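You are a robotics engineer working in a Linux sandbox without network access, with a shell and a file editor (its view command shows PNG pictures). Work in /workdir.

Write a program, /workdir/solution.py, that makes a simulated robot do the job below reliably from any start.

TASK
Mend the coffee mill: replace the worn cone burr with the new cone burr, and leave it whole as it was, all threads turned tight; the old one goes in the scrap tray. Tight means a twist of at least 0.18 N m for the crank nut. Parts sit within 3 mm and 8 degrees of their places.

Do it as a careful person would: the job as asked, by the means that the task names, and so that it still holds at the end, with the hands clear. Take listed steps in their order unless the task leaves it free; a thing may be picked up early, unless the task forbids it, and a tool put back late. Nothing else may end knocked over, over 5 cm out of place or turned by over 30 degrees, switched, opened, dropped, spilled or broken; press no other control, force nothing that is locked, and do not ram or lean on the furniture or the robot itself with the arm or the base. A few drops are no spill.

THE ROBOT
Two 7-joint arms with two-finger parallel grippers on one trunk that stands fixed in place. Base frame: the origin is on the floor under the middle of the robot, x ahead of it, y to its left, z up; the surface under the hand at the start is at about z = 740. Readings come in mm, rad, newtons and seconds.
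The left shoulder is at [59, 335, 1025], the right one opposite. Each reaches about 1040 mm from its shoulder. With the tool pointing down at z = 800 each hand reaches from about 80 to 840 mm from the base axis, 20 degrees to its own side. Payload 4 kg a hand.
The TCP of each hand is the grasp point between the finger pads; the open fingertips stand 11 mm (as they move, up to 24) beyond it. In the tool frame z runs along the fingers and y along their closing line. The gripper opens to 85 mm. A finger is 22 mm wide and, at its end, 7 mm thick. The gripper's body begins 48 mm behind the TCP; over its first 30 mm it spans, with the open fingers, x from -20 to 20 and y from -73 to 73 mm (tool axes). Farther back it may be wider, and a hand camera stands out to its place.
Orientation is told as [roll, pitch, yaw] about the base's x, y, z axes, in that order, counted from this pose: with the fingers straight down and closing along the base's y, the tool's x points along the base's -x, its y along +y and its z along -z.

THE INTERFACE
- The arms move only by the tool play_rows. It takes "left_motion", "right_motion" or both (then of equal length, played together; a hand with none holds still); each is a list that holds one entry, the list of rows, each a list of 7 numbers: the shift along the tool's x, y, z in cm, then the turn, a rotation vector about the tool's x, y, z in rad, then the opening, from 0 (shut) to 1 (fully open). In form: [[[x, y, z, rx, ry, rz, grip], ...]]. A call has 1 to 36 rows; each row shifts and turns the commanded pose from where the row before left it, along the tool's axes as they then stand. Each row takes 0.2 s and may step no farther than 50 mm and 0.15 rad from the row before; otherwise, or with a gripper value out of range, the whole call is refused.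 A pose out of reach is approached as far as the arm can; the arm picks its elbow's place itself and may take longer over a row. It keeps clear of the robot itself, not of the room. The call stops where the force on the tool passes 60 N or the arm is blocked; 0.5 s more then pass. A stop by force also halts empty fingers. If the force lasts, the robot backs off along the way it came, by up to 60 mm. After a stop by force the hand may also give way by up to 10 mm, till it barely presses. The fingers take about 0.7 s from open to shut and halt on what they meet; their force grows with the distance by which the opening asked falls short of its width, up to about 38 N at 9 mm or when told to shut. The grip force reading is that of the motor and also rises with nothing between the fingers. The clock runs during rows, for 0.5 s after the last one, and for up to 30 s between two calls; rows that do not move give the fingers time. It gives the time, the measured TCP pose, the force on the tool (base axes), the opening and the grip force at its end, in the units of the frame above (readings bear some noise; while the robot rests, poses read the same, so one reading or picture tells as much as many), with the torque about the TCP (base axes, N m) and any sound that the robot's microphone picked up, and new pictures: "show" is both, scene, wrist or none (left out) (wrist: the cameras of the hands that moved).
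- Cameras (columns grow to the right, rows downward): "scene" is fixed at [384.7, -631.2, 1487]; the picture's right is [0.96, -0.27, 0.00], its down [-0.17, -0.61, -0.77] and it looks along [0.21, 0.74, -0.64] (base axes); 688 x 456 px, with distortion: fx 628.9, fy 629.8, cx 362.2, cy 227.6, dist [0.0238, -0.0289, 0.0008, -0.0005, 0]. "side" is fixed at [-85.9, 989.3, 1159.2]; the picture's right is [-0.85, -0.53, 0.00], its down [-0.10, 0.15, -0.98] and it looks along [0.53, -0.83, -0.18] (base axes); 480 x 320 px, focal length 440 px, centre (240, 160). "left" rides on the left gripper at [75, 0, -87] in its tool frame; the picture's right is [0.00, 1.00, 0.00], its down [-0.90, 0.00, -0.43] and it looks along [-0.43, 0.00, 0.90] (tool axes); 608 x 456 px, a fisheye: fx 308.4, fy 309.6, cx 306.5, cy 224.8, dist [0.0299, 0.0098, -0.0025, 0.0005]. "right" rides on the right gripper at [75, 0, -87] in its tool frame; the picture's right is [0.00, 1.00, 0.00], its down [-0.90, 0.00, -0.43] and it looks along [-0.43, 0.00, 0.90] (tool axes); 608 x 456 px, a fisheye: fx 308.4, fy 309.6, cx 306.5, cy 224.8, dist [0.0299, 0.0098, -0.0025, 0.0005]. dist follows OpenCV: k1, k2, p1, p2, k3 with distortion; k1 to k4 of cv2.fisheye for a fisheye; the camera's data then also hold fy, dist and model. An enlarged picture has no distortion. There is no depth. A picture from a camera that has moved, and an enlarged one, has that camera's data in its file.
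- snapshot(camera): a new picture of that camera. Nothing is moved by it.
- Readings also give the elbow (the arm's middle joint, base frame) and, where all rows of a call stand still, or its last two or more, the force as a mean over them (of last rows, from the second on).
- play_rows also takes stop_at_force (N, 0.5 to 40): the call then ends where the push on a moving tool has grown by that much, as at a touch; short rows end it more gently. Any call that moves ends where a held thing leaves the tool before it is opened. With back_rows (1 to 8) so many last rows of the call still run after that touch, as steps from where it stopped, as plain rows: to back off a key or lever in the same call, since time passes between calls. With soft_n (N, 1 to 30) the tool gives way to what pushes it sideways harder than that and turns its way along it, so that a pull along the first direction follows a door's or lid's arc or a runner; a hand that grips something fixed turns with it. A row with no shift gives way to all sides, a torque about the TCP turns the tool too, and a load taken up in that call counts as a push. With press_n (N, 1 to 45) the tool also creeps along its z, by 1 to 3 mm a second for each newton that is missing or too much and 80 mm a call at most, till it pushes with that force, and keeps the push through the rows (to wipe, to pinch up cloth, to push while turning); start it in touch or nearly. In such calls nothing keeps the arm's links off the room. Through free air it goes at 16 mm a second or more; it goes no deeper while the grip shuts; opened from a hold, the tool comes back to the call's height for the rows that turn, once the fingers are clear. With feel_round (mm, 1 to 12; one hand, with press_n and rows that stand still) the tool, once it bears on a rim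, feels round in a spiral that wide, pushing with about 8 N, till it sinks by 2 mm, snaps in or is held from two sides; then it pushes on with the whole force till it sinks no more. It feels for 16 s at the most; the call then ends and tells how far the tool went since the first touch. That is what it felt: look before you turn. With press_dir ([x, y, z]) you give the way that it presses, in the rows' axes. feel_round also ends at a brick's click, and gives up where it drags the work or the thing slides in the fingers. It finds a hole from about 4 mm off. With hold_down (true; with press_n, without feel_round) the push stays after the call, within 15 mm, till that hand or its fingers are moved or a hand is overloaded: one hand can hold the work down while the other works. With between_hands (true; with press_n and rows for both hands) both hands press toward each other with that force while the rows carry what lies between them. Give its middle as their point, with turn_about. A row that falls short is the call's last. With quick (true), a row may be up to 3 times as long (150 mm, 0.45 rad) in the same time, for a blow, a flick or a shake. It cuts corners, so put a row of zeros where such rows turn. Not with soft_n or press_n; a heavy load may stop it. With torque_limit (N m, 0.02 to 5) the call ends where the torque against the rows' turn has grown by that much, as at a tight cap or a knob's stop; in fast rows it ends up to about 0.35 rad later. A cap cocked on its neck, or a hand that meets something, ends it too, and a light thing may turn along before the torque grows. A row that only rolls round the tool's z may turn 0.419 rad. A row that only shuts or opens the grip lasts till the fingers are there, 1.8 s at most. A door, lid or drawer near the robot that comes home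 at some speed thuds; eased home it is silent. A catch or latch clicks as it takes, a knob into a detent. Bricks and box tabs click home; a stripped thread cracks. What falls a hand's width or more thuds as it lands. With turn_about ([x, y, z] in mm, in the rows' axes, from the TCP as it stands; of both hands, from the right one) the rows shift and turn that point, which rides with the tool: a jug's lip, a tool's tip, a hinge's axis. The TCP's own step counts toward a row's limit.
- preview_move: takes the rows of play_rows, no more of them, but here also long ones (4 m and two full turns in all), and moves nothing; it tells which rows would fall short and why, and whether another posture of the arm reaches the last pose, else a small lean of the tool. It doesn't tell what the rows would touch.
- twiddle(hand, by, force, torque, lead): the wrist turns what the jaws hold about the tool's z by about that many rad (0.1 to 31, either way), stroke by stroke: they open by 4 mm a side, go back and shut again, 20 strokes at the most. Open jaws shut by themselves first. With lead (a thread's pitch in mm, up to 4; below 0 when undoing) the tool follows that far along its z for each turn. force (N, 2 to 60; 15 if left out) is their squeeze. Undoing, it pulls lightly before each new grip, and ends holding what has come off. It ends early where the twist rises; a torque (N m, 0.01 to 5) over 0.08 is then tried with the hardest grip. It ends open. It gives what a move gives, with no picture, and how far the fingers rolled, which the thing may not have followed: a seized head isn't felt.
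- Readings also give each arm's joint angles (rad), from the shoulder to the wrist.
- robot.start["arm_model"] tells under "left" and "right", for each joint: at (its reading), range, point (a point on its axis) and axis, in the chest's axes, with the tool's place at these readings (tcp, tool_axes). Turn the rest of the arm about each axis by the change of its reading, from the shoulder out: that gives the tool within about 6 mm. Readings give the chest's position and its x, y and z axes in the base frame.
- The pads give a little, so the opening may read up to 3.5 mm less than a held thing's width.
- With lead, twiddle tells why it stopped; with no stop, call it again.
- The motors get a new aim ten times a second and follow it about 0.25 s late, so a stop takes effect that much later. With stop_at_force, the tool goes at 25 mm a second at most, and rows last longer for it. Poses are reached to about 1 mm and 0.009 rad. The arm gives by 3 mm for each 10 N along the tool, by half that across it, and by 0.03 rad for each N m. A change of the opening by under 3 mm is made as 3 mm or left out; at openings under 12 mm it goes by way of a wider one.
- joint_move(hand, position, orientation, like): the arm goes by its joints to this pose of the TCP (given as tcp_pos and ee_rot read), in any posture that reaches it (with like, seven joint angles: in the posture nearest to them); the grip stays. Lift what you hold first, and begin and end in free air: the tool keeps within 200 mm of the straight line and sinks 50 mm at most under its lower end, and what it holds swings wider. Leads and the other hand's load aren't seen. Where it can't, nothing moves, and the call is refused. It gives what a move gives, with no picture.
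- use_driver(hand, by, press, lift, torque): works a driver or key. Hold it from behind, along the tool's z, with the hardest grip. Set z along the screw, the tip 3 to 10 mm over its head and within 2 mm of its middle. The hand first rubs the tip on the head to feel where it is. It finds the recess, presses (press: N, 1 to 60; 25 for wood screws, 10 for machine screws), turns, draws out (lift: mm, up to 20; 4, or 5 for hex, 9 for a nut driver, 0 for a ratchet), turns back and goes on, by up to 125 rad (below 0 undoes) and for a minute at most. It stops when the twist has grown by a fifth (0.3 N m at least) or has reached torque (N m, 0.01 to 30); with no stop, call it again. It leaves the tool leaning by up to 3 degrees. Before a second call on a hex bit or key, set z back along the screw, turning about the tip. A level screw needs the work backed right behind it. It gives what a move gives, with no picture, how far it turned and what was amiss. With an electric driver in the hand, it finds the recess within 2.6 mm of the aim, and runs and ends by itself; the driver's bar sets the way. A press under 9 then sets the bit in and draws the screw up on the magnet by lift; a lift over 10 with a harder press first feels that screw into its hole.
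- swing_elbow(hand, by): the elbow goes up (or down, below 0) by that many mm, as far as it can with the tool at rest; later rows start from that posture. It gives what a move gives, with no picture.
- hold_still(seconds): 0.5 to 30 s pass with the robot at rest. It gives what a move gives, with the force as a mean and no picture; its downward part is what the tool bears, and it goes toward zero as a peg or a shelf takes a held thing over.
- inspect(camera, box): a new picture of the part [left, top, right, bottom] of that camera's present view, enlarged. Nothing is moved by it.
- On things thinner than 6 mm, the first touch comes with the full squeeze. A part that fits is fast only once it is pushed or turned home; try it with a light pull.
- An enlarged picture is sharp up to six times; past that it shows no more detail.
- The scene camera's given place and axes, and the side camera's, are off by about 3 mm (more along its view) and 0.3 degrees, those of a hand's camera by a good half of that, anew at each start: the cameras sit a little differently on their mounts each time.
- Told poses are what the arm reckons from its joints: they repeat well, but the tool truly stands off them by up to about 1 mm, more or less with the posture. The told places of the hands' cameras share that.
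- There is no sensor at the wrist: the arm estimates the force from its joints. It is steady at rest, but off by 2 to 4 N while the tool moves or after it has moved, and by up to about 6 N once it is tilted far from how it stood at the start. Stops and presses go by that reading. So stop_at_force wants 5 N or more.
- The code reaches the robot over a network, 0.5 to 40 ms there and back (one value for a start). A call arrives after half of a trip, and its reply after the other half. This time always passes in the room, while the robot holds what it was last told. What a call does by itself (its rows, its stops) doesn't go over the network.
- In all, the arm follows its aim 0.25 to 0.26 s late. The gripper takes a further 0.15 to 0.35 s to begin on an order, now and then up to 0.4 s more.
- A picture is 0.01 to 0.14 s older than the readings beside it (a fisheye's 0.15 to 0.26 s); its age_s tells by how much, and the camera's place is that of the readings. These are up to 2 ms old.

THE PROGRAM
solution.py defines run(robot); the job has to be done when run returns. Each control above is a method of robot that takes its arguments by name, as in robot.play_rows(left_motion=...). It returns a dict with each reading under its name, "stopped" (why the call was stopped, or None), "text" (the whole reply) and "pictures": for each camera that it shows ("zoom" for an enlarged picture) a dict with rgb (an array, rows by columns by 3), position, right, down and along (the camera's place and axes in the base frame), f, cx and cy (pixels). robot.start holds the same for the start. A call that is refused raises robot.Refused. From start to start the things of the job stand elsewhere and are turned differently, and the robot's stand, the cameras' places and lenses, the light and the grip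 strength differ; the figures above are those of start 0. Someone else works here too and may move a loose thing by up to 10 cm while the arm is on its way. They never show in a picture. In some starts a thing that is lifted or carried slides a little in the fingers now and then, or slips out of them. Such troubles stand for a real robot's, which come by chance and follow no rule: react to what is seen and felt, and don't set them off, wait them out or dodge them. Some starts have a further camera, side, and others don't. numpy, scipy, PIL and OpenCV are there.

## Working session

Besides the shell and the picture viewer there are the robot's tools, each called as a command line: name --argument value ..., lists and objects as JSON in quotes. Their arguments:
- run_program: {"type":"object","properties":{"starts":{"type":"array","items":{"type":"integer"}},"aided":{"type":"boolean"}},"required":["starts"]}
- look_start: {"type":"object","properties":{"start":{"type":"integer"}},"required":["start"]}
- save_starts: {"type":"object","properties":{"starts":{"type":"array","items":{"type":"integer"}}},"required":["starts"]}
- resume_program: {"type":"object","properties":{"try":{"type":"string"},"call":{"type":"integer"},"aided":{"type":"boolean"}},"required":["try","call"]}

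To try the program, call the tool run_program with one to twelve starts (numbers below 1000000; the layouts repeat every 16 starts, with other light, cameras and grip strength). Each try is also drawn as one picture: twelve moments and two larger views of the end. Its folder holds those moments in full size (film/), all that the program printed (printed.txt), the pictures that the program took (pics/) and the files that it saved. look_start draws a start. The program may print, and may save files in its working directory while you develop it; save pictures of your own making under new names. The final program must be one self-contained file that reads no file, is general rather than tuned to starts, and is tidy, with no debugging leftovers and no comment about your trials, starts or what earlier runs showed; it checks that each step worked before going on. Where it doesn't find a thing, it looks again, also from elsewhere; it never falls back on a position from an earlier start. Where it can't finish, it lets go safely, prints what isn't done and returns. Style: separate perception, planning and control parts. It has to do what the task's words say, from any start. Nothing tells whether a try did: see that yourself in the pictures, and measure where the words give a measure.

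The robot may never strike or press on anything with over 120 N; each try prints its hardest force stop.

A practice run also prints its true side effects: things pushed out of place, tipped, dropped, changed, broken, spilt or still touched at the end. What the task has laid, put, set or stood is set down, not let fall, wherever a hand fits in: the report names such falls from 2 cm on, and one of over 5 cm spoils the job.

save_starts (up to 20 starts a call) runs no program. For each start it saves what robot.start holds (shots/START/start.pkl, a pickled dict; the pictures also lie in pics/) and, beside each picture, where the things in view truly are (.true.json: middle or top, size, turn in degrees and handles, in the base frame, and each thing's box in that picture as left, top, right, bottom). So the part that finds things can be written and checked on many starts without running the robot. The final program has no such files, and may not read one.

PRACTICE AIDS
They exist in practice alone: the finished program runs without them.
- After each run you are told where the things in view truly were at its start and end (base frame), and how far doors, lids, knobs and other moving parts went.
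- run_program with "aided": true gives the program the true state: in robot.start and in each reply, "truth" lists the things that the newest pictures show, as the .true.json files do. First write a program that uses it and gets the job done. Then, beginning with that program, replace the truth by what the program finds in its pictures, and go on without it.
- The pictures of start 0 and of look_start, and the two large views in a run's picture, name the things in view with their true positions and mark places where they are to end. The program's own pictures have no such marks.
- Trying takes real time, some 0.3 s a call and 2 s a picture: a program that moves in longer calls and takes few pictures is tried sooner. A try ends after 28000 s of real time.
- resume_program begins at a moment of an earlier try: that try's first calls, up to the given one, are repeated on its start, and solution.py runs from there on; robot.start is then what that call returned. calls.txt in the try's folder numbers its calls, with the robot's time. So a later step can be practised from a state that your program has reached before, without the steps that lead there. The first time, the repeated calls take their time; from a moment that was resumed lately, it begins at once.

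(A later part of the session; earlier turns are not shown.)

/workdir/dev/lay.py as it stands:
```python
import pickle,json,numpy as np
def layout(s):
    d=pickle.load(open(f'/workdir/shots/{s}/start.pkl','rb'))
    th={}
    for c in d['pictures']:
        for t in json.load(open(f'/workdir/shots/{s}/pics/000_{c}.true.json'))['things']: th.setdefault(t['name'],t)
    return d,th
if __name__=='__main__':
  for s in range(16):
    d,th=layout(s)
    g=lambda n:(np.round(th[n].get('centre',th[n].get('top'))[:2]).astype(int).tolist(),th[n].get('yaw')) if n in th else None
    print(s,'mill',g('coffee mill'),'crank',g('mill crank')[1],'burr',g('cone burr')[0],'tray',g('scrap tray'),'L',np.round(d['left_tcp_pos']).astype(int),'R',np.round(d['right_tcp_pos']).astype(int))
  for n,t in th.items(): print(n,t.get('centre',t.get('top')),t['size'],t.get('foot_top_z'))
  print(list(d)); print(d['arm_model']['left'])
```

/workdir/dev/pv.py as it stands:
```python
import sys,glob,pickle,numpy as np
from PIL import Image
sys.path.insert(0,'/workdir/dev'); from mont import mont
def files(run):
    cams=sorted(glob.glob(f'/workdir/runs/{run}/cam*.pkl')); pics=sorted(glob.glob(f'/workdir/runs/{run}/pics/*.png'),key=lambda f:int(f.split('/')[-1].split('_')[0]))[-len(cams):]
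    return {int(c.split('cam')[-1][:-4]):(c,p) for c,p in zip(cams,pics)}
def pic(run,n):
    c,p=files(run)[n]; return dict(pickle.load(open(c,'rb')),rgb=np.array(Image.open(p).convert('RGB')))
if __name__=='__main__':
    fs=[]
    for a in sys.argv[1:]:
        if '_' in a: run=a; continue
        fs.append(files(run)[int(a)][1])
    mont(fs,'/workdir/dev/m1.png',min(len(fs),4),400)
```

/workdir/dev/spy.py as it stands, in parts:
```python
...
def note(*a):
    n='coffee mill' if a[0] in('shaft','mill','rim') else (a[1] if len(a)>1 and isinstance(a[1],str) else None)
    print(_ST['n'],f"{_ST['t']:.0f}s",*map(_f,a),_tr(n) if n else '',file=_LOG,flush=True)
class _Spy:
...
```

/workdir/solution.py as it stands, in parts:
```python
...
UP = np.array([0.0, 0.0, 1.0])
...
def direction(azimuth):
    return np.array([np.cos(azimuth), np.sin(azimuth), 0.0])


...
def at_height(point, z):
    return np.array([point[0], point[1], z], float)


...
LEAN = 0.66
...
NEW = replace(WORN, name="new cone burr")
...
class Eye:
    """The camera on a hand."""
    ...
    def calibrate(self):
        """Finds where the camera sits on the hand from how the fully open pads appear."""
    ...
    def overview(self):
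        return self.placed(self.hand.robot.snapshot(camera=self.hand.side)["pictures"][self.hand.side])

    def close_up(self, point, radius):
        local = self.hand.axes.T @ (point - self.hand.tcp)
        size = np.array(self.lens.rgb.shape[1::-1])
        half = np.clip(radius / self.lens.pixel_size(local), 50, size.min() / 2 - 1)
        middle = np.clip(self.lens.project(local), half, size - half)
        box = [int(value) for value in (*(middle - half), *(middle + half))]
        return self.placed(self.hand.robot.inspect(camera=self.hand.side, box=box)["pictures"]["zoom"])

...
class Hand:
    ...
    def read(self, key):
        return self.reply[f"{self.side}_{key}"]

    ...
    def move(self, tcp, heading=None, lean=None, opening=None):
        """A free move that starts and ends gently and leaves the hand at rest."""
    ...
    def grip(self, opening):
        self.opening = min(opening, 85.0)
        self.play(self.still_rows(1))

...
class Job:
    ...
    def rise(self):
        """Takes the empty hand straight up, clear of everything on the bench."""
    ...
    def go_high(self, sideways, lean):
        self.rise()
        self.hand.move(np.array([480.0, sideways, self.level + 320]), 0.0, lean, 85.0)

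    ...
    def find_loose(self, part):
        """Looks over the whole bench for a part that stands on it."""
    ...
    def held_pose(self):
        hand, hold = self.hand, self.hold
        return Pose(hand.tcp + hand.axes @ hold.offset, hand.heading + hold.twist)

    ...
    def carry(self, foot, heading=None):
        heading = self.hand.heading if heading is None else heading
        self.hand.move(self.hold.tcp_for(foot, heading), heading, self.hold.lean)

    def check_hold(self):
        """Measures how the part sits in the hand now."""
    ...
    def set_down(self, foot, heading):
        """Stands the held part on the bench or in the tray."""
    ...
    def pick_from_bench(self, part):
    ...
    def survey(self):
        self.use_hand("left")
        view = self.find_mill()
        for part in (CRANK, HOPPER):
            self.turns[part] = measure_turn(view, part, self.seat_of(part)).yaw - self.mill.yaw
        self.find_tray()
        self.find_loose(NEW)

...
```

```bash
cd /workdir; tail -22 runs/022_start0/log.txt | cut -c1-170; echo; grep -A8 "text" runs/022_start1/log.txt | cut -c1-170; tail -16 runs/022_start1/log.txt | cut -c1-170; echo; tail -5 runs/022_start2/log.txt | cut -c1-170; grep -E "setback|after|short" runs/022_start2/log.txt; echo; tail -6 runs/022_start3/log.txt | cut -c1-200
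```

```text
153 489s measure worn cone burr [516.86 56.62 742.93] 0.77 0.92  <T 516 57 z744 y-77 t0>
159 499s measure new cone burr [633.69 -106.31 738.93] 1.00 0.99  <T 634 -106 z740 y164 t0>
163 505s grip new cone burr 15.70 38.30 [-0.85 0.06 -0.48]  <T 634 -106 z740 y164 t0>
167 511s shaft [678.58 28.16 738.93] 0.87 0.91  <T 678 29 z740 y-72 t0>
168 511s measure new cone burr [650.70 41.22 912.26] 0.90 0.99  <T 650 42 z912 y164 t0>
168 511s hold new cone burr [0.48 -0.25 1.53]  <T 650 42 z912 y164 t0>
177 525s lowered new cone burr 64.83 [1.90 1.30 -3.70]  <T 650 42 z912 y164 t0>
178 530s lowered new cone burr 1.85 [1.60 0.10 1.40]  <T 650 42 z912 y164 t0>
181 535s measure new cone burr [678.42 28.63 796.02] 0.87 0.60  <T 678 28 z806 y166 t0>
187 547s measure ring burr [285.64 -104.27 738.93] 0.91 0.65  <T 285 -104 z740 y-126 t0>
193 556s grip ring burr 56.00 37.70 [0.19 -0.42 0.00]  <T 285 -104 z740 y-126 t0>
197 564s shaft [678.90 28.09 738.93] 0.83 0.87  <T 678 29 z740 y-72 t0>
198 564s measure ring burr [641.35 46.06 911.77] 0.80 0.97  <T 641 47 z912 y-73 t0>
198 564s hold ring burr [0.24 -0.25 0.84]  <T 641 47 z912 y-73 t0>
207 581s lowered ring burr 0.96 [0.40 0.40 -1.00]  <T 641 47 z912 y-73 t0>
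210 588s measure ring burr [679.41 28.58 805.22] 0.93 0.90  <T 679 29 z806 y-73 t0>
216 598s measure hopper [430.14 -272.78 738.93] 0.78 0.65  <T 430 -272 z740 y-103 t0>
217 598s turn hopper 77.57 0.85 0.64  <T 430 -272 z740 y-103 t0>
221 604s grip hopper 19.20 38.10 [-0.23 0.30 0.55]  <T 430 -272 z740 y-103 t0>
225 612s shaft [682.95 19.07 738.93] 0.17 0.36  <T 678 29 z740 y-72 t0>
225 612s setback hopper the shaft is not where it was  <T 626 56 z912 y-72 t0>
225 612s end 

195 554s text heard: thud / stopped in row 5 (right hand): the held thing left the tool; the commanded pose is now the measured one 
195 554s setback ring burr a part left the tool  <T 477 -403 z740 y-137 t0>
197 555s after ring burr  <T 486 -387 z740 y-127 t0>
201 561s measure ring burr [623.36 -206.23 739.54] 0.48 0.32  <T 486 -387 z740 y-127 t0>
202 561s measure ring burr [616.16 -205.40 739.54] 0.49 0.34  <T 486 -387 z740 y-127 t0>
203 561s measure ring burr [538.01 -289.14 739.54] 0.55 0.32  <T 486 -387 z740 y-127 t0>
204 561s measure ring burr [537.97 -209.41 739.54] 0.46 0.27  <T 486 -387 z740 y-127 t0>
205 561s measure ring burr [623.58 -206.11 739.54] 0.49 0.30  <T 486 -387 z740 y-127 t0>
208 564s measure ring burr [618.71 -207.37 739.54] 0.44 0.21  <T 486 -387 z740 y-127 t0>
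208 564s measure ring burr [618.71 -207.37 739.54] 0.44 0.21  <T 486 -387 z740 y-127 t0>
209 564s measure ring burr [533.30 -290.57 739.54] 0.48 0.28  <T 486 -387 z740 y-127 t0>
210 564s measure ring burr [532.96 -208.81 739.54] 0.40 0.29  <T 486 -387 z740 y-127 t0>
211 564s measure ring burr [533.27 -291.15 739.54] 0.51 0.29  <T 486 -387 z740 y-127 t0>
212 564s measure ring burr [533.32 -208.90 739.54] 0.39 0.30  <T 486 -387 z740 y-127 t0>
215 567s measure ring burr [621.12 -213.22 739.54] 0.39 0.26  <T 486 -387 z740 y-127 t0>
216 567s measure ring burr [620.85 -213.08 739.54] 0.39 0.22  <T 486 -387 z740 y-127 t0>
217 567s measure ring burr [621.33 -213.42 739.54] 0.39 0.24  <T 486 -387 z740 y-127 t0>
218 567s measure ring burr [529.36 -213.04 739.54] 0.34 0.18  <T 486 -387 z740 y-127 t0>
219 567s measure ring burr [709.35 -212.74 739.54] 0.33 0.26  <T 486 -387 z740 y-127 t0>
222 570s measure ring burr [621.83 -202.12 739.54] 0.58 0.30  <T 486 -387 z740 y-127 t0>
223 570s measure ring burr [535.40 -283.81 739.54] 0.65 0.38  <T 486 -387 z740 y-127 t0>
224 570s measure ring burr [535.91 -202.98 739.54] 0.55 0.34  <T 486 -387 z740 y-127 t0>
225 570s measure ring burr [531.86 -282.82 739.54] 0.64 0.33  <T 486 -387 z740 y-127 t0>
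226 570s measure ring burr [536.18 -203.21 739.54] 0.57 0.30  <T 486 -387 z740 y-127 t0>
226 570s end 

145 532s shaft [640.72 39.35 739.22] 0.96 1.00  <T 641 39 z740 y-69 t0>
148 537s grip worn cone burr 16.00 44.10 [-0.52 0.00 0.33]  <T 641 39 z806 y-69 t0>
150 542s measure worn cone burr [639.82 39.71 914.38] 0.64 0.82  <T 640 40 z913 y-69 t1>
150 542s setback worn cone burr the worn cone burr has shifted in the fingers  <T 640 40 z913 y-69 t1>
150 542s end 
150 542s setback worn cone burr the worn cone burr has shifted in the fingers  <T 640 40 z913 y-69 t1>

120 415s measure ring burr [673.63 24.05 914.23] 0.90 0.98  <T 673 25 z914 y-48 t0>
120 415s hold ring burr [-0.24 -0.09 0.70]  <T 673 25 z914 y-48 t0>
120 415s parking ring burr [322.00 -44.00 739.73] -0.40 226.44  <T 673 25 z914 y-48 t0>
122 421s short [319.68 -42.92 799.30] [-0.68 -0.38 28.90] the left forearm leant on something, up to 33 N / stops so far: 1 / stopped in row 6 (left [0.20 -0.60 -0.20] 
122 421s setback ring burr a move was stopped: stopped in row 6 (left hand): the arm was blocked; the commanded pose is now the measured one  <T 673 25 z914 y-48 t0>
122 421s end 
```

View /workdir/runs/022_start3/film.png

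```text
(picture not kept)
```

```bash
cd /workdir && python3 dev/pv.py 022_start0 181 225 022_start1 197 022_start2 150; python3 dev/lay.py | cut -c1-150 | head -16; grep -E "parking|grip |hold " runs/022_start[123]/log.txt | cut -d: -f2- | cut -c1-120
```

```text
0 mill ([678, 29], -72.0) crank -72.0 burr [634, -106] tray ([516, 54], -90.0) L [ 410  210 1120] R [ 427 -170 1109]
1 mill ([678, -29], -145.0) crank -145.0 burr [514, -56] tray ([516, 54], -90.0) L [ 425  176 1104] R [ 416 -197 1166]
2 mill ([641, 39], -69.0) crank -69.0 burr [500, -150] tray ([485, -6], 98.0) L [ 412  203 1138] R [ 428 -168 1112]
3 mill ([674, 25], -48.0) crank -48.0 burr [606, 173] tray ([441, 35], -90.0) L [ 418  192 1125] R [ 438 -140 1133]
4 mill ([658, -39], -102.0) crank -102.0 burr [467, -61] tray ([497, 48], 1.0) L [ 356  121 1145] R [ 422 -182 1108]
5 mill ([669, 15], -52.0) crank -52.0 burr [520, -127] tray ([496, -8], 1.0) L [ 482  250 1064] R [ 434 -153 1104]
6 mill ([676, 17], -86.0) crank -86.0 burr [444, -36] tray ([516, 54], -90.0) L [ 408  213 1116] R [ 350 -138 1160]
7 mill ([657, -6], -82.0) crank -82.0 burr [480, -37] tray ([516, 104], -90.0) L [ 424  180 1110] R [ 415 -197 1140]
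8 mill ([652, 83], -94.0) crank -94.0 burr [446, -40] tray ([516, 104], -90.0) L [ 411  206 1117] R [ 443 -124 1117]
9 mill ([686, 19], -91.0) crank -91.0 burr [481, 177] tray ([554, 90], 95.0) L [ 431  161 1072] R [ 424 -177 1087]
10 mill ([656, 94], -81.0) crank -81.0 burr [473, -7] tray ([516, 104], -90.0) L [ 455  297 1107] R [ 430 -162 1088]
11 mill ([703, -85], -103.0) crank -103.0 burr [567, 59] tray ([528, -76], -69.0) L [ 356  120 1153] R [ 464 -282 1100]
12 mill ([685, -74], -81.0) crank -81.0 burr [575, 76] tray ([525, -121], -79.0) L [ 441  130 1061] R [ 452 -302 1068]
13 mill ([671, 53], -99.0) crank -99.0 burr [517, -96] tray ([484, -2], -83.0) L [ 414  201 1116] R [ 444 -118 1098]
14 mill ([660, -12], -88.0) crank -88.0 burr [620, 139] tray ([502, -5], -40.0) L [ 426  176 1068] R [ 418 -190 1092]
15 mill ([665, -97], -85.0) crank -85.0 burr [585, 74] tray ([470, -23], -96.0) L [ 357  120 1159] R [ 379 -260 1147]
32 64s grip crank nut 25.60 34.80 [-0.53 0.14 -0.07]  <T 678 -29 z894 y-145 t0>
61 337s hold crank nut [-1.06 -0.05 0.00]  <T 665 -36 z948 y-139 t0>
61 337s parking crank nut [550.00 -140.00 739.54] 0.40 84.75  <T 665 -36 z948 y-139 t0>
78 364s grip crank 21.60 34.50 [-0.06 0.34 -0.28]  <T 643 -55 z871 y-145 t9>
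82 367s hold crank [0.41 -0.29 1.15]  <T 645 -56 z907 y-142 t5>
82 367s parking crank [382.00 40.00 739.54] 0.60 160.77  <T 645 -56 z907 y-142 t5>
100 395s grip hopper 19.60 35.10 [0.54 -0.02 -0.46]  <T 678 -29 z826 y-145 t0>
103 399s hold hopper [0.62 0.23 -1.18]  <T 678 -30 z914 y-145 t0>
103 399s parking hopper [430.00 -164.00 739.54] -0.40 224.41  <T 678 -30 z914 y-145 t0>
121 426s grip ring burr 55.20 34.30 [0.14 0.33 1.00]  <T 678 -29 z806 y-145 t0>
123 432s hold ring burr [-0.01 -0.07 0.69]  <T 678 -30 z913 y-145 t0>
123 432s parking ring burr [478.00 -404.00 739.54] 0.60 289.93  <T 678 -30 z913 y-145 t0>
142 463s grip worn cone burr 15.60 34.90 [0.26 -0.40 0.32]  <T 678 -29 z806 y-145 t0>
144 469s hold worn cone burr [-0.04 -0.09 1.22]  <T 678 -30 z914 y-144 t0>
160 495s grip new cone burr 14.80 35.80 [0.23 0.48 -0.08]  <T 514 -56 z740 y49 t0>
165 501s hold new cone burr [0.09 -0.15 1.41]  <T 650 -44 z911 y47 t0>
193 550s grip ring burr 55.20 34.80 [0.16 0.76 -0.00]  <T 477 -403 z740 y-137 t0>
27 45s grip crank nut 25.20 44.40 [0.12 0.00 -0.55]  <T 641 39 z894 y-69 t0>
64 402s hold crank nut [-0.55 -0.06 0.00]  <T 641 39 z948 y100 t0>
64 402s parking crank nut [574.00 -104.00 739.22] -0.80 113.10  <T 641 39 z948 y100 t0>
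82 431s grip crank 21.20 44.70 [-0.42 -0.33 -0.16]  <T 657 -1 z871 y-69 t9>
86 434s hold crank [-1.24 -0.13 2.59]  <T 655 1 z915 y-69 t1>
86 434s parking crank [370.00 -92.00 739.22] -1.20 171.74  <T 655 1 z915 y-69 t1>
104 464s grip hopper 19.60 44.70 [-0.08 0.18 -0.14]  <T 641 39 z826 y-69 t0>
107 468s hold hopper [-0.24 -0.23 -0.06]  <T 640 40 z914 y-69 t0>
107 468s parking hopper [430.00 -284.00 739.22] -1.00 196.47  <T 640 40 z914 y-69 t0>
127 500s grip ring burr 55.90 44.10 [0.13 0.04 0.71]  <T 641 39 z806 y-69 t0>
129 505s hold ring burr [0.09 -0.03 0.98]  <T 640 40 z913 y-70 t0>
129 505s parking ring burr [334.00 4.00 739.22] -1.60 217.03  <T 640 40 z913 y-70 t0>
148 537s grip worn cone burr 16.00 44.10 [-0.52 0.00 0.33]  <T 641 39 z806 y-69 t0>
25 41s grip crank nut 25.50 35.30 [0.00 -0.26 -0.16]  <T 674 25 z894 y-48 t0>
54 313s hold crank nut [-0.84 -0.13 0.00]  <T 661 32 z948 y-42 t0>
54 313s parking crank nut [514.00 148.00 739.73] -0.40 101.43  <T 661 32 z948 y-42 t0>
71 338s grip crank 21.20 36.10 [0.01 0.19 0.03]  <T 703 -8 z871 y-48 t9>
75 342s hold crank [-1.23 -0.19 2.63]  <T 702 -6 z914 y-48 t2>
75 342s parking crank [406.00 -116.00 739.73] -1.00 152.16  <T 702 -6 z914 y-48 t2>
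95 373s grip hopper 19.50 36.40 [0.20 -0.02 0.35]  <T 674 25 z826 y-48 t0>
98 377s hold hopper [-0.11 -0.12 -1.32]  <T 674 24 z914 y-48 t0>
98 377s parking hopper [454.00 -320.00 739.73] -1.00 204.32  <T 674 24 z914 y-48 t0>
118 409s grip ring burr 56.00 35.90 [0.41 0.25 0.41]  <T 674 25 z806 y-48 t0>
120 415s hold ring burr [-0.24 -0.09 0.70]  <T 673 25 z914 y-48 t0>
120 415s parking ring burr [322.00 -44.00 739.73] -0.40 226.44  <T 673 25 z914 y-48 t0>
```

View /workdir/dev/m1.png

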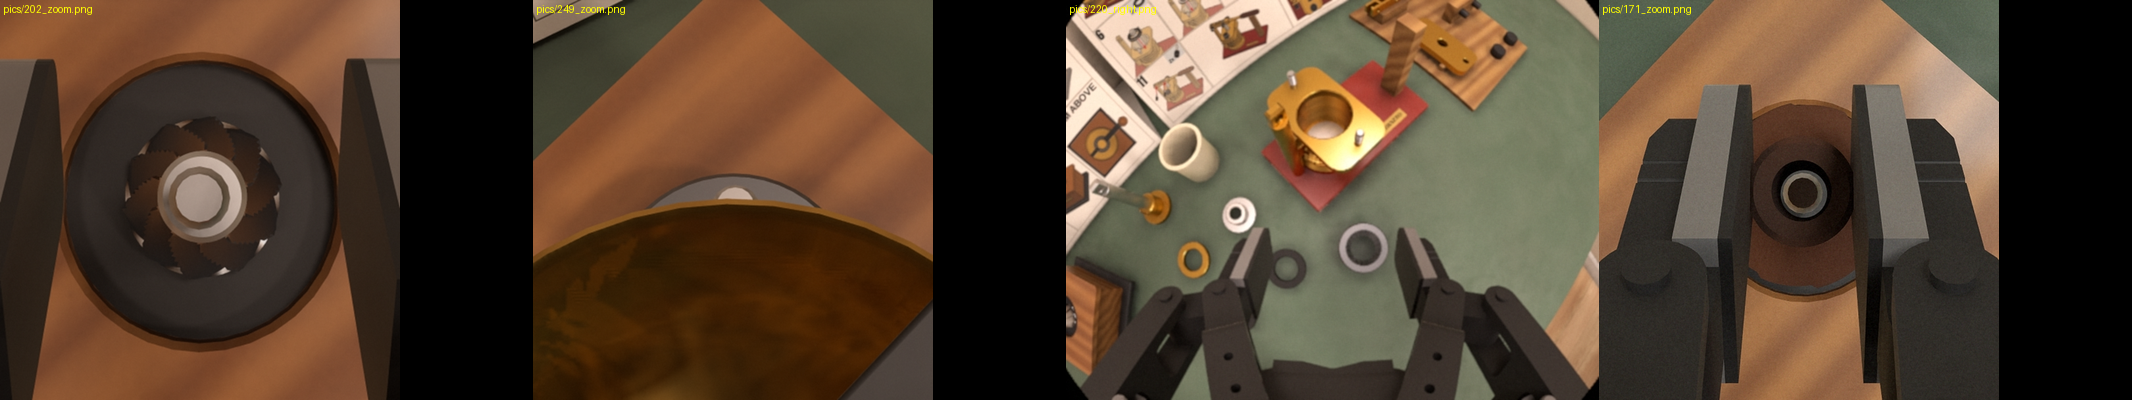

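```bash
cd /workdir && cat > dev/x1.py <<'EOF'

def run(robot):
    robot=_Spy(robot); job=Job(robot); job.survey(); h=job.hand
    home=job.loose[NEW].foot.copy()
    for k in range(5):
        try:
            job.pick_from_bench(NEW); hd=h.heading
            job.carry(at_height(job.held_pose().foot,job.level+60)); job.check_hold()
            for d in ([0,0,170],[-60,40,170],[0,0,170],[0,0,60]):
                job.carry(home+d); job.check_hold()
            job.set_down(home,hd)
        except Setback as s:
            note('setback','new cone burr',str(s),h.tcp,h.read('opening'),h.read('gripper_force'))
            job.eye.overview(); note('after','new cone burr')
            if 'left the' not in str(s): break
            job.hold=None; h.grip(60)
            try: job.find_loose(NEW)
            except Setback: break
EOF
cat src/[a-g]_*.py dev/spy.py dev/x1.py > solution.py
```

```text
(no output)
```

run_program --starts '[1,17,4,5,6,7]' --aided true

```text
start 1: the program ran to its end; ended at 152 s after 122 calls; force stops 0; side effects: none; picture: runs/023_start1/film.png
truly, at the start (base frame, mm): coffee mill middle [678.0, -29.0, 822.0], turned -145.0 degrees; cone burr middle [514.0, -56.0, 760.0], turned 49.0 degrees; ring burr middle [678.0, -29.0, 820.0], turned -145.0 degrees; mill hopper middle [678.0, -29.0, 855.0], turned -145.0 degrees; mill crank middle [644.0, -54.0, 903.0], turned -145.0 degrees; crank nut middle [678.0, -29.0, 903.0], turned -145.0 degrees; worn cone burr middle [678.0, -29.0, 826.0], turned -145.0 degrees; scrap tray top [516.0, 54.0, 744.0], turned -90.0 degrees; valve needle middle [611.0, 231.0, 798.0], turned -90.0 degrees; upper post middle [611.0, 278.0, 811.0], turned -90.0 degrees; tower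 shelf middle [421.0, 324.0, 760.0], turned -90.0 degrees; dome nut middle [341.0, 284.0, 749.0], turned -90.0 degrees; upper post middle [611.0, 324.0, 811.0], turned -90.0 degrees; tower shelf middle [511.0, 324.0, 760.0], turned -90.0 degrees; shelf rest middle [466.0, 324.0, 747.0], turned -90.0 degrees; scrap tray middle [516.0, 54.0, 750.0], turned -90.0 degrees
truly, at the end (base frame, mm): coffee mill middle [678.0, -29.0, 822.0], turned -145.0 degrees; cone burr middle [554.0, -38.0, 752.0], turned 146.0 degrees; ring burr middle [678.0, -29.0, 820.0], turned -145.0 degrees; mill hopper middle [678.0, -29.0, 855.0], turned -145.0 degrees; mill crank middle [644.0, -54.0, 903.0], turned -145.0 degrees; crank nut middle [678.0, -29.0, 903.0], turned -145.0 degrees; worn cone burr middle [678.0, -29.0, 826.0], turned -145.0 degrees; scrap tray top [516.0, 54.0, 744.0], turned -90.0 degrees; valve needle middle [611.0, 231.0, 798.0], turned -90.0 degrees; upper post middle [611.0, 278.0, 811.0], turned -90.0 degrees; scrap tray middle [516.0, 54.0, 750.0], turned -90.0 degrees; upper post middle [611.0, 324.0, 811.0], turned -90.0 degrees; tower shelf middle [511.0, 324.0, 760.0], turned -90.0 degrees; tower shelf middle [421.0, 324.0, 760.0], turned -90.0 degrees; shelf rest middle [466.0, 324.0, 747.0], turned -90.0 degrees; lower post middle [611.0, 370.0, 818.0], turned -90.0 degrees

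start 17: the program ran to its end; ended at 209 s after 151 calls; force stops 0; side effects: none; picture: runs/023_start17/film.png
truly, at the start (base frame, mm): coffee mill middle [678.0, -30.0, 822.0], turned -145.0 degrees; cone burr middle [514.0, -56.0, 760.0], turned 49.0 degrees; ring burr middle [678.0, -30.0, 820.0], turned -145.0 degrees; mill hopper middle [678.0, -30.0, 855.0], turned -145.0 degrees; mill crank middle [644.0, -54.0, 903.0], turned -145.0 degrees; crank nut middle [678.0, -30.0, 903.0], turned -145.0 degrees; worn cone burr middle [678.0, -30.0, 826.0], turned -145.0 degrees; scrap tray top [516.0, 54.0, 744.0], turned -90.0 degrees; valve needle middle [611.0, 231.0, 798.0], turned -90.0 degrees; scrap tray middle [516.0, 54.0, 750.0], turned -90.0 degrees; upper post middle [611.0, 278.0, 811.0], turned -90.0 degrees; tower shelf middle [421.0, 324.0, 760.0], turned -90.0 degrees; upper post middle [611.0, 324.0, 811.0], turned -90.0 degrees; dome nut middle [341.0, 284.0, 749.0], turned -90.0 degrees; tower shelf middle [511.0, 324.0, 760.0], turned -90.0 degrees; piston seal middle [531.0, -221.0, 744.0], turned -90.0 degrees
truly, at the end (base frame, mm): coffee mill middle [678.0, -30.0, 822.0], turned -145.0 degrees; cone burr middle [514.0, -57.0, 760.0], turned 53.0 degrees; ring burr middle [678.0, -30.0, 820.0], turned -145.0 degrees; mill hopper middle [678.0, -30.0, 855.0], turned -145.0 degrees; mill crank middle [644.0, -54.0, 903.0], turned -145.0 degrees; crank nut middle [678.0, -30.0, 903.0], turned -145.0 degrees; worn cone burr middle [678.0, -30.0, 826.0], turned -145.0 degrees; scrap tray top [516.0, 54.0, 744.0], turned -90.0 degrees; scrap tray middle [516.0, 54.0, 750.0], turned -90.0 degrees; piston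 seal middle [531.0, -221.0, 744.0], turned -90.0 degrees; spacer ring middle [621.0, -221.0, 744.0], turned -90.0 degrees; piston seal middle [531.0, -306.0, 744.0], turned -90.0 degrees; piston middle [716.0, -221.0, 804.0], turned -90.0 degrees; piston collar middle [621.0, -306.0, 748.0], turned -90.0 degrees; valve needle middle [611.0, 231.0, 798.0], turned -90.0 degrees; cylinder liner middle [716.0, -311.0, 772.0], turned -90.0 degrees

start 4: the program ran to its end; ended at 205 s after 149 calls; force stops 0; side effects: none; picture: runs/023_start4/film.png
truly, at the start (base frame, mm): coffee mill middle [658.0, -39.0, 822.0], turned -102.0 degrees; cone burr middle [467.0, -61.0, 760.0], turned -69.0 degrees; ring burr middle [658.0, -39.0, 820.0], turned -102.0 degrees; mill hopper middle [658.0, -39.0, 855.0], turned -102.0 degrees; mill crank middle [650.0, -80.0, 903.0], turned -102.0 degrees; crank nut middle [658.0, -39.0, 903.0], turned -102.0 degrees; worn cone burr middle [658.0, -39.0, 826.0], turned -102.0 degrees; scrap tray top [497.0, 48.0, 744.0], turned 1.0 degrees; piston seal middle [531.0, -171.0, 744.0], turned -90.0 degrees; piston seal middle [531.0, -256.0, 744.0], turned -90.0 degrees; spacer ring middle [621.0, -171.0, 744.0], turned -90.0 degrees; piston collar middle [621.0, -256.0, 748.0], turned -90.0 degrees; scrap tray middle [497.0, 48.0, 750.0], turned 1.0 degrees; piston middle [716.0, -171.0, 804.0], turned -90.0 degrees
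truly, at the end (base frame, mm): coffee mill middle [658.0, -39.0, 822.0], turned -102.0 degrees; cone burr middle [467.0, -61.0, 760.0], turned -69.0 degrees; ring burr middle [658.0, -39.0, 820.0], turned -102.0 degrees; mill hopper middle [658.0, -39.0, 855.0], turned -102.0 degrees; mill crank middle [650.0, -80.0, 903.0], turned -102.0 degrees; crank nut middle [658.0, -39.0, 903.0], turned -102.0 degrees; worn cone burr middle [658.0, -39.0, 826.0], turned -102.0 degrees; scrap tray top [497.0, 48.0, 744.0], turned 1.0 degrees; scrap tray middle [497.0, 48.0, 750.0], turned 1.0 degrees; piston seal middle [531.0, -171.0, 744.0], turned -90.0 degrees; spacer ring middle [621.0, -171.0, 744.0], turned -90.0 degrees; piston seal middle [531.0, -256.0, 744.0], turned -90.0 degrees; piston collar middle [621.0, -256.0, 748.0], turned -90.0 degrees; piston middle [716.0, -171.0, 804.0], turned -90.0 degrees; cylinder liner middle [716.0, -261.0, 772.0], turned -90.0 degrees; valve needle middle [611.0, 281.0, 798.0], turned -90.0 degrees

start 5: the program ran to its end; ended at 40 s after 25 calls; force stops 0; side effects: none; picture: runs/023_start5/film.png
truly, at the start (base frame, mm): coffee mill middle [669.0, 15.0, 822.0], turned -52.0 degrees; cone burr middle [520.0, -127.0, 760.0], turned 49.0 degrees; ring burr middle [669.0, 15.0, 820.0], turned -52.0 degrees; mill hopper middle [669.0, 15.0, 855.0], turned -52.0 degrees; mill crank middle [695.0, -18.0, 903.0], turned -52.0 degrees; crank nut middle [669.0, 15.0, 903.0], turned -52.0 degrees; worn cone burr middle [669.0, 15.0, 826.0], turned -52.0 degrees; scrap tray top [496.0, -8.0, 744.0], turned 1.0 degrees; valve needle middle [611.0, 231.0, 798.0], turned -90.0 degrees; upper post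 middle [611.0, 278.0, 811.0], turned -90.0 degrees; upper post middle [611.0, 324.0, 811.0], turned -90.0 degrees; lower post middle [611.0, 370.0, 818.0], turned -90.0 degrees; tower shelf middle [511.0, 324.0, 760.0], turned -90.0 degrees; tower shelf middle [421.0, 324.0, 760.0], turned -90.0 degrees; shelf rest middle [466.0, 324.0, 747.0], turned -90.0 degrees; lower post middle [611.0, 416.0, 818.0], turned -90.0 degrees
truly, at the end (base frame, mm): coffee mill middle [669.0, 15.0, 822.0], turned -52.0 degrees; cone burr middle [579.0, -77.0, 760.0], turned 45.0 degrees; ring burr middle [669.0, 15.0, 820.0], turned -52.0 degrees; mill hopper middle [669.0, 15.0, 855.0], turned -52.0 degrees; mill crank middle [695.0, -18.0, 903.0], turned -52.0 degrees; crank nut middle [669.0, 15.0, 903.0], turned -52.0 degrees; worn cone burr middle [669.0, 15.0, 826.0], turned -52.0 degrees; scrap tray top [496.0, -8.0, 744.0], turned 1.0 degrees; piston seal middle [531.0, -221.0, 744.0], turned -90.0 degrees; scrap tray middle [496.0, -8.0, 750.0], turned 1.0 degrees; spacer ring middle [621.0, -221.0, 744.0], turned -90.0 degrees; piston seal middle [531.0, -306.0, 744.0], turned -90.0 degrees; piston collar middle [621.0, -306.0, 748.0], turned -90.0 degrees; piston middle [716.0, -221.0, 804.0], turned -90.0 degrees; cylinder liner middle [716.0, -311.0, 772.0], turned -90.0 degrees; mill leaflet middle [879.0, -68.0, 873.0], turned -90.0 degrees

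start 6: the program ran to its end; ended at 60 s after 62 calls; force stops 0; side effects: none; picture: runs/023_start6/film.png
truly, at the start (base frame, mm): coffee mill middle [676.0, 17.0, 822.0], turned -86.0 degrees; cone burr middle [444.0, -36.0, 760.0], turned -92.0 degrees; ring burr middle [676.0, 17.0, 820.0], turned -86.0 degrees; mill hopper middle [676.0, 17.0, 855.0], turned -86.0 degrees; mill crank middle [679.0, -25.0, 903.0], turned -86.0 degrees; crank nut middle [676.0, 17.0, 903.0], turned -86.0 degrees; worn cone burr middle [676.0, 17.0, 826.0], turned -86.0 degrees; scrap tray top [516.0, 54.0, 744.0], turned -90.0 degrees; valve needle middle [611.0, 231.0, 798.0], turned -90.0 degrees; tower shelf middle [421.0, 324.0, 760.0], turned -90.0 degrees; upper post middle [611.0, 278.0, 811.0], turned -90.0 degrees; dome nut middle [341.0, 284.0, 749.0], turned -90.0 degrees; tower shelf middle [511.0, 324.0, 760.0], turned -90.0 degrees; upper post middle [611.0, 324.0, 811.0], turned -90.0 degrees; shelf rest middle [466.0, 324.0, 747.0], turned -90.0 degrees; lower post middle [611.0, 370.0, 818.0], turned -90.0 degrees
truly, at the end (base frame, mm): coffee mill middle [676.0, 17.0, 822.0], turned -86.0 degrees; cone burr middle [406.0, -32.0, 753.0], turned -95.0 degrees; ring burr middle [676.0, 17.0, 820.0], turned -86.0 degrees; mill hopper middle [676.0, 17.0, 855.0], turned -86.0 degrees; mill crank middle [679.0, -25.0, 903.0], turned -86.0 degrees; crank nut middle [676.0, 17.0, 903.0], turned -86.0 degrees; worn cone burr middle [676.0, 17.0, 826.0], turned -86.0 degrees; scrap tray top [516.0, 54.0, 744.0], turned -90.0 degrees; valve needle middle [611.0, 231.0, 798.0], turned -90.0 degrees; upper post middle [611.0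, 278.0, 811.0], turned -90.0 degrees; scrap tray middle [516.0, 54.0, 750.0], turned -90.0 degrees; upper post middle [611.0, 324.0, 811.0], turned -90.0 degrees; tower shelf middle [511.0, 324.0, 760.0], turned -90.0 degrees; tower shelf middle [421.0, 324.0, 760.0], turned -90.0 degrees; shelf rest middle [466.0, 324.0, 747.0], turned -90.0 degrees; lower post middle [611.0, 370.0, 818.0], turned -90.0 degrees

start 7: the program ran to its end; ended at 213 s after 153 calls; force stops 0; side effects: none; picture: runs/023_start7/film.png
truly, at the start (base frame, mm): coffee mill middle [657.0, -6.0, 822.0], turned -82.0 degrees; cone burr middle [480.0, -37.0, 760.0], turned -96.0 degrees; ring burr middle [657.0, -6.0, 820.0], turned -82.0 degrees; mill hopper middle [657.0, -6.0, 855.0], turned -82.0 degrees; mill crank middle [663.0, -48.0, 903.0], turned -82.0 degrees; crank nut middle [657.0, -6.0, 903.0], turned -82.0 degrees; worn cone burr middle [657.0, -6.0, 826.0], turned -82.0 degrees; scrap tray top [516.0, 104.0, 744.0], turned -90.0 degrees; valve needle middle [611.0, 281.0, 798.0], turned -90.0 degrees; scrap tray middle [516.0, 104.0, 750.0], turned -90.0 degrees; upper post middle [611.0, 328.0, 811.0], turned -90.0 degrees; tower shelf middle [421.0, 374.0, 760.0], turned -90.0 degrees; dome nut middle [341.0, 334.0, 749.0], turned -90.0 degrees; upper post middle [611.0, 374.0, 811.0], turned -90.0 degrees; tower shelf middle [511.0, 374.0, 760.0], turned -90.0 degrees; piston seal middle [531.0, -171.0, 744.0], turned -90.0 degrees
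truly, at the end (base frame, mm): coffee mill middle [657.0, -6.0, 822.0], turned -82.0 degrees; cone burr middle [479.0, -36.0, 760.0], turned -95.0 degrees; ring burr middle [657.0, -6.0, 820.0], turned -82.0 degrees; mill hopper middle [657.0, -6.0, 855.0], turned -82.0 degrees; mill crank middle [663.0, -48.0, 903.0], turned -82.0 degrees; crank nut middle [657.0, -6.0, 903.0], turned -82.0 degrees; worn cone burr middle [657.0, -6.0, 826.0], turned -82.0 degrees; scrap tray top [516.0, 104.0, 744.0], turned -90.0 degrees; piston seal middle [531.0, -171.0, 744.0], turned -90.0 degrees; scrap tray middle [516.0, 104.0, 750.0], turned -90.0 degrees; spacer ring middle [621.0, -171.0, 744.0], turned -90.0 degrees; piston seal middle [531.0, -256.0, 744.0], turned -90.0 degrees; piston collar middle [621.0, -256.0, 748.0], turned -90.0 degrees; piston middle [716.0, -171.0, 804.0], turned -90.0 degrees; cylinder liner middle [716.0, -261.0, 772.0], turned -90.0 degrees; valve needle middle [611.0, 281.0, 798.0], turned -90.0 degrees
```

```bash
cd /workdir; for s in 1 17 4 5 6 7; do echo == $s; grep -E "grip |hold |text|setback|after|short" runs/023_start$s/log.txt | sed 's/new cone burr//' | cut -c1-170 | awk '{ if ($3=="hold") { s=$0; gsub(/[\[\]]/," ",s); split(s,a," "); if (a[4]*a[4]+a[6]*a[6]<1.0) next } print }' | head -14; done
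```

```text
== 1
30 61s grip  14.80 34.40 [-0.38 0.18 0.22]  <T 514 -56 z740 y49 t0>
32 63s hold  [0.60 -0.14 1.47]  <T 514 -56 z800 y53 t0>
56 94s grip  14.80 35.40 [-0.14 -0.49 0.12]  <T 515 -56 z740 y53 t0>
58 96s hold  [0.09 -0.26 1.38]  <T 515 -56 z800 y53 t0>
82 127s grip  14.80 34.80 [0.80 0.93 0.22]  <T 515 -56 z740 y54 t0>
84 129s hold  [0.10 -0.05 1.59]  <T 516 -56 z800 y54 t0>
91 136s text stopped in row 7 (right hand): the held thing left the tool; the commanded pose is now the measured one 
91 136s setback  a part left the tool [510.40 -60.20 852.40] 0.00 25.50  <T 514 -56 z908 y54 t0>
92 136s after   <T 554 -39 z725 y141 t105>
== 17
29 60s grip  15.20 33.90 [0.06 0.12 0.32]  <T 514 -56 z740 y49 t0>
31 62s hold  [0.27 0.01 1.24]  <T 515 -56 z800 y50 t0>
55 93s grip  14.70 33.70 [0.08 -0.18 0.22]  <T 514 -57 z740 y51 t0>
57 94s hold  [-0.40 -0.22 1.47]  <T 514 -58 z800 y52 t0>
81 126s grip  14.70 33.60 [0.20 0.26 -0.38]  <T 514 -57 z740 y52 t0>
83 127s hold  [-0.00 -0.42 1.21]  <T 515 -58 z800 y52 t1>
109 161s grip  14.70 33.20 [-0.01 0.00 -0.38]  <T 514 -58 z740 y52 t0>
111 162s hold  [0.01 -0.39 1.23]  <T 514 -58 z800 y52 t0>
135 193s grip  14.70 34.20 [-0.42 0.67 0.32]  <T 514 -58 z740 y53 t0>
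137 194s hold  [-0.21 -0.39 1.32]  <T 513 -58 z800 y53 t0>
== 4
29 60s grip  16.00 35.40 [-0.38 -0.47 -0.06]  <T 467 -61 z740 y-69 t0>
31 62s hold  [-0.21 -0.45 2.28]  <T 466 -62 z800 y-69 t0>
55 93s grip  16.00 35.80 [0.56 -0.23 0.04]  <T 466 -61 z740 y-69 t0>
57 95s hold  [-0.31 -0.20 2.03]  <T 466 -62 z799 y-69 t0>
81 126s grip  16.00 35.60 [0.12 -0.02 -0.36]  <T 467 -62 z740 y-69 t0>
83 127s hold  [-0.20 -0.17 1.75]  <T 467 -61 z800 y-69 t0>
107 158s grip  16.00 36.10 [-0.27 -0.26 0.44]  <T 467 -62 z740 y-69 t0>
109 160s hold  [-0.28 -0.27 2.09]  <T 468 -62 z800 y-69 t0>
133 190s grip  16.00 36.40 [0.30 0.25 -0.16]  <T 467 -62 z740 y-69 t0>
135 191s hold  [-0.30 -0.40 1.91]  <T 467 -62 z800 y-69 t0>
== 5
23 39s grip  0.00 31.90 [0.24 -0.23 -0.38]  <T 520 -127 z740 y49 t0>
24 40s setback  the new cone burr is not between the fingers [516.40 -124.00 793.40] 31.90 0.00  <T 520 -127 z740 y49 t0>
25 40s after   <T 579 -77 z740 y45 t0>
== 6
24 39s grip  16.00 32.00 [0.01 -0.18 0.12]  <T 444 -36 z740 y-92 t0>
26 40s hold  [0.02 -0.06 1.57]  <T 444 -35 z800 y-91 t0>
31 45s text heard: thud / stopped in row 4 (left hand): the held thing left the tool; the commanded pose is now the measured one 
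31 45s setback  a part left the tool [440.50 -32.00 960.50] 0.00 23.30  <T 385 5 z908 y-92 t0>
32 45s after   <T 406 -31 z725 y-96 t104>
== 7
29 60s grip  15.90 31.80 [0.14 0.60 0.50]  <T 480 -37 z740 y-96 t0>
31 62s hold  [-0.21 -0.23 1.93]  <T 480 -36 z801 y-97 t0>
57 96s grip  15.90 32.20 [0.18 -0.26 0.10]  <T 480 -36 z740 y-96 t0>
59 97s hold  [0.45 -0.34 1.66]  <T 481 -35 z801 y-96 t0>
85 131s grip  15.90 32.00 [-0.52 -0.13 0.20]  <T 480 -36 z740 y-96 t0>
87 132s hold  [-0.17 -0.23 1.63]  <T 481 -37 z800 y-96 t0>
111 164s grip  15.90 32.00 [0.27 0.10 -0.50]  <T 479 -36 z740 y-96 t0>
113 166s hold  [-0.39 -0.37 1.53]  <T 479 -36 z800 y-96 t0>
137 197s grip  15.90 31.70 [-0.69 0.18 0.00]  <T 479 -36 z740 y-95 t0>
139 198s hold  [0.28 -0.10 1.78]  <T 479 -36 z801 y-95 t0>
```

```bash
cd /workdir && cat > dev/x1.py <<'EOF'

def run(robot):
    robot=_Spy(robot); job=Job(robot); h=job.hand=job.hands['left']; h.opening=85; job.eye=Eye(h)
    job.go_high(0,LEAN); job.eye.calibrate()
    T={t['name']:t for t in robot.snapshot(camera='left')['truth']}
    job.go_high(0,0)
    T.update({t['name']:t for t in robot.snapshot(camera='left')['truth']})
    for n in ('mill crank','mill hopper','ring burr','crank nut','cone burr'): print(T[n])
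    # side views
    for n,hd,r,z in (('mill crank',0.33,65,15),('mill hopper',-1.2,60,25),('ring burr',-1.4,40,14),('crank nut',-0.6,22,9),('cone burr',-0.3,30,20)):
        c=at_height(T[n]['centre'],740+z)
        job.rise()
        tcp=c-direction(hd)*150+UP*95
        if n=='mill crank': hd=0.33+np.pi/1*0; tcp=c+direction(hd)*0; 
        # look back at it: camera behind the part, tool upright
        tcp=c+direction(hd)*55+UP*45
        h.move(at_height(tcp,990),hd,0.0,85); h.move(at_height(tcp,850),hd,0.0)
        job.eye.close_up(c,r)
EOF
cat src/[a-g]_*.py dev/spy.py dev/x1.py > solution.py; sed -n 150,156p runs/022_start0/calls.txt
```

```text
150 486.3 s play_rows
151 487.4 s play_rows
152 488.8 s play_rows
153 488.8 s inspect
154 490.9 s play_rows
155 494.1 s play_rows
156 494.1 s snapshot
```

```bash
cd /workdir && python3 - <<'EOF'
import sys; sys.path.insert(0,'dev')
from pv import *
fs=files('022_start0'); print(sorted(fs))
for n in (153,):
    p=pic('022_start0',n)
    for t in p['truth']: print(t)
p=pic('023_start6',32)
for t in p['truth']:
    if t['name']=='cone burr': print(t)
EOF
```

```text
[4, 6, 9, 11, 13, 14, 15, 17, 20, 23, 60, 67, 70, 73, 76, 82, 83, 89, 90, 93, 96, 98, 103, 104, 110, 111, 114, 117, 119, 126, 132, 135, 137, 140, 142, 147, 153, 156, 159, 167, 168, 181, 184, 187, 197, 198, 210, 213, 216, 217, 225]
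{'name': 'coffee mill', 'centre': [678.0, 29.0, 822.0], 'size': [136.0, 136.0, 164.0], 'yaw': -72.0, 'tilt': 0, 'foot_top_z': [740.0, 904.0]}
{'name': 'cone burr', 'centre': [634.0, -106.0, 760.0], 'size': [34.0, 34.0, 40.0], 'yaw': 164.0, 'tilt': 0, 'foot_top_z': [740.0, 780.0]}
{'name': 'ring burr', 'centre': [285.0, -104.0, 754.0], 'size': [56.0, 56.0, 28.0], 'yaw': -126.0, 'tilt': 0, 'foot_top_z': [740.0, 768.0]}
{'name': 'mill hopper', 'centre': [430.0, -272.0, 769.0], 'size': [90.0, 90.0, 58.0], 'yaw': -103.0, 'tilt': 0, 'foot_top_z': [740.0, 798.0]}
{'name': 'mill crank', 'centre': [432.0, -108.0, 759.0], 'size': [106.0, 26.0, 38.0], 'yaw': -71.0, 'tilt': 0, 'foot_top_z': [740.0, 778.0]}
{'name': 'crank nut', 'centre': [551.0, -69.0, 749.0], 'size': [26.0, 26.0, 19.0], 'yaw': -81.0, 'tilt': 0, 'foot_top_z': [740.0, 759.0]}
{'name': 'worn cone burr', 'centre': [516.0, 57.0, 764.0], 'size': [34.0, 34.0, 40.0], 'yaw': -77.0, 'tilt': 0, 'foot_top_z': [744.0, 784.0]}
{'name': 'scrap tray', 'top': [516.0, 54.0, 744.0], 'size': [94.0, 79.0], 'yaw': -90.0}
{'name': 'scrap tray', 'centre': [516.0, 54.0, 750.0], 'size': [100.0, 85.0, 20.0], 'yaw': -90.0, 'tilt': 0, 'foot_top_z': [740.0, 760.0]}
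{'name': 'valve needle', 'centre': [611.0, 231.0, 798.0], 'size': [12.0, 12.0, 108.0], 'yaw': -90.0, 'tilt': 0, 'foot_top_z': [744.0, 852.0]}
{'name': 'upper post', 'centre': [611.0, 278.0, 811.0], 'size': [20.0, 20.0, 122.0], 'yaw': -90.0, 'tilt': 0, 'foot_top_z': [750.0, 872.0]}
{'name': 'peg board', 'centre': [611.0, 324.0, 757.0], 'size': [230.0, 64.0, 34.0], 'yaw': -90.0, 'tilt': 0, 'foot_top_z': [740.0, 774.0]}
{'name': 'tower shelf', 'centre': [511.0, 324.0, 760.0], 'size': [170.0, 56.0, 12.0], 'yaw': -90.0, 'tilt': 0, 'foot_top_z': [754.0, 766.0]}
{'name': 'shelf rest', 'centre': [466.0, 324.0, 747.0], 'size': [94.0, 160.0, 14.0], 'yaw': -90.0, 'tilt': 0, 'foot_top_z': [740.0, 754.0]}
{'name': 'upper post', 'centre': [611.0, 324.0, 811.0], 'size': [20.0, 20.0, 122.0], 'yaw': -90.0, 'tilt': 0, 'foot_top_z': [750.0, 872.0]}
{'name': 'tower shelf', 'centre': [421.0, 324.0, 760.0], 'size': [170.0, 56.0, 12.0], 'yaw': -90.0, 'tilt': 0, 'foot_top_z': [754.0, 766.0]}
{'name': 'cone burr', 'centre': [406.0, -31.0, 753.0], 'size': [34.0, 34.0, 40.0], 'yaw': -96.0, 'tilt': 104, 'foot_top_z': [725.0, 781.0]}
```

```bash
cd /workdir && cat > dev/x1.py <<'EOF'

def run(robot):
    robot=_Spy(robot); job=Job(robot); h=job.hand=job.hands['left']; h.opening=85; job.eye=Eye(h)
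    job.go_high(0,LEAN); job.eye.calibrate()
    job.go_high(0,0)
    T={t['name']:t for t in robot.snapshot(camera='left')['truth']}
    # side views, the tool upright and the camera looking back under the hand
    for n,hd,r,z in (('mill crank',0.33,65,15),('mill hopper',-0.6,60,25),('ring burr',-0.2,40,14),('crank nut',0.0,22,9),('cone burr',0.9,30,20)):
        c=at_height(T[n]['centre'],740+z)
        job.rise()
        tcp=c+direction(hd)*70
        try:
            h.move(at_height(tcp,950),hd,0.0,85); h.move(at_height(tcp,800),hd,0.0)
            job.eye.close_up(c,r)
        except Setback as s: print(n,s)
    job.go_high(0,0)
    for box in ([330,320,400,390],[400,325,460,395],[215,370,305,456],[400,215,480,300]): robot.inspect(camera='scene',box=box)
EOF
cat src/[a-g]_*.py dev/spy.py dev/x1.py > solution.py
```

```text
(no output)
```

resume_program --try "runs/022_start0" --call 155 --aided true

```text
start 0: the program ran to its end; ended at 534 s after 27 calls; force stops 0; side effects: none; picture: runs/024_start0/film.png
truly, at the start (base frame, mm): coffee mill middle [678.0, 29.0, 822.0], turned -72.0 degrees; cone burr middle [634.0, -106.0, 760.0], turned 164.0 degrees; ring burr middle [678.0, 29.0, 820.0], turned -72.0 degrees; mill hopper middle [678.0, 29.0, 855.0], turned -72.0 degrees; mill crank middle [691.0, -11.0, 903.0], turned -72.0 degrees; crank nut middle [678.0, 29.0, 903.0], turned -72.0 degrees; worn cone burr middle [678.0, 29.0, 826.0], turned -72.0 degrees; scrap tray top [516.0, 54.0, 744.0], turned -90.0 degrees; valve needle middle [611.0, 231.0, 798.0], turned -90.0 degrees; tower shelf middle [421.0, 324.0, 760.0], turned -90.0 degrees; upper post middle [611.0, 278.0, 811.0], turned -90.0 degrees; piston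 seal middle [531.0, -221.0, 744.0], turned -90.0 degrees; dome nut middle [341.0, 284.0, 749.0], turned -90.0 degrees; tower shelf middle [511.0, 324.0, 760.0], turned -90.0 degrees; upper post middle [611.0, 324.0, 811.0], turned -90.0 degrees; shelf rest middle [466.0, 324.0, 747.0], turned -90.0 degrees
truly, at the end (base frame, mm): coffee mill middle [678.0, 29.0, 822.0], turned -72.0 degrees; cone burr middle [634.0, -106.0, 760.0], turned 164.0 degrees; ring burr middle [285.0, -104.0, 754.0], turned -126.0 degrees; mill hopper middle [430.0, -272.0, 769.0], turned -103.0 degrees; mill crank middle [432.0, -108.0, 759.0], turned -71.0 degrees; crank nut middle [551.0, -69.0, 749.0], turned -81.0 degrees; worn cone burr middle [516.0, 57.0, 764.0], turned -77.0 degrees; scrap tray top [516.0, 54.0, 744.0], turned -90.0 degrees; scrap tray middle [516.0, 54.0, 750.0], turned -90.0 degrees; valve needle middle [611.0, 231.0, 798.0], turned -90.0 degrees; piston seal middle [531.0, -221.0, 744.0], turned -90.0 degrees; upper post middle [611.0, 278.0, 811.0], turned -90.0 degrees; spacer ring middle [621.0, -221.0, 744.0], turned -90.0 degrees; piston middle [716.0, -221.0, 804.0], turned -90.0 degrees; upper post middle [611.0, 324.0, 811.0], turned -90.0 degrees; spare group head middle [606.0, -486.0, 819.0], turned -90.0 degrees
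mill hopper a pose was out of reach
crank nut a pose was out of reach
cone burr a pose was out of reach
```

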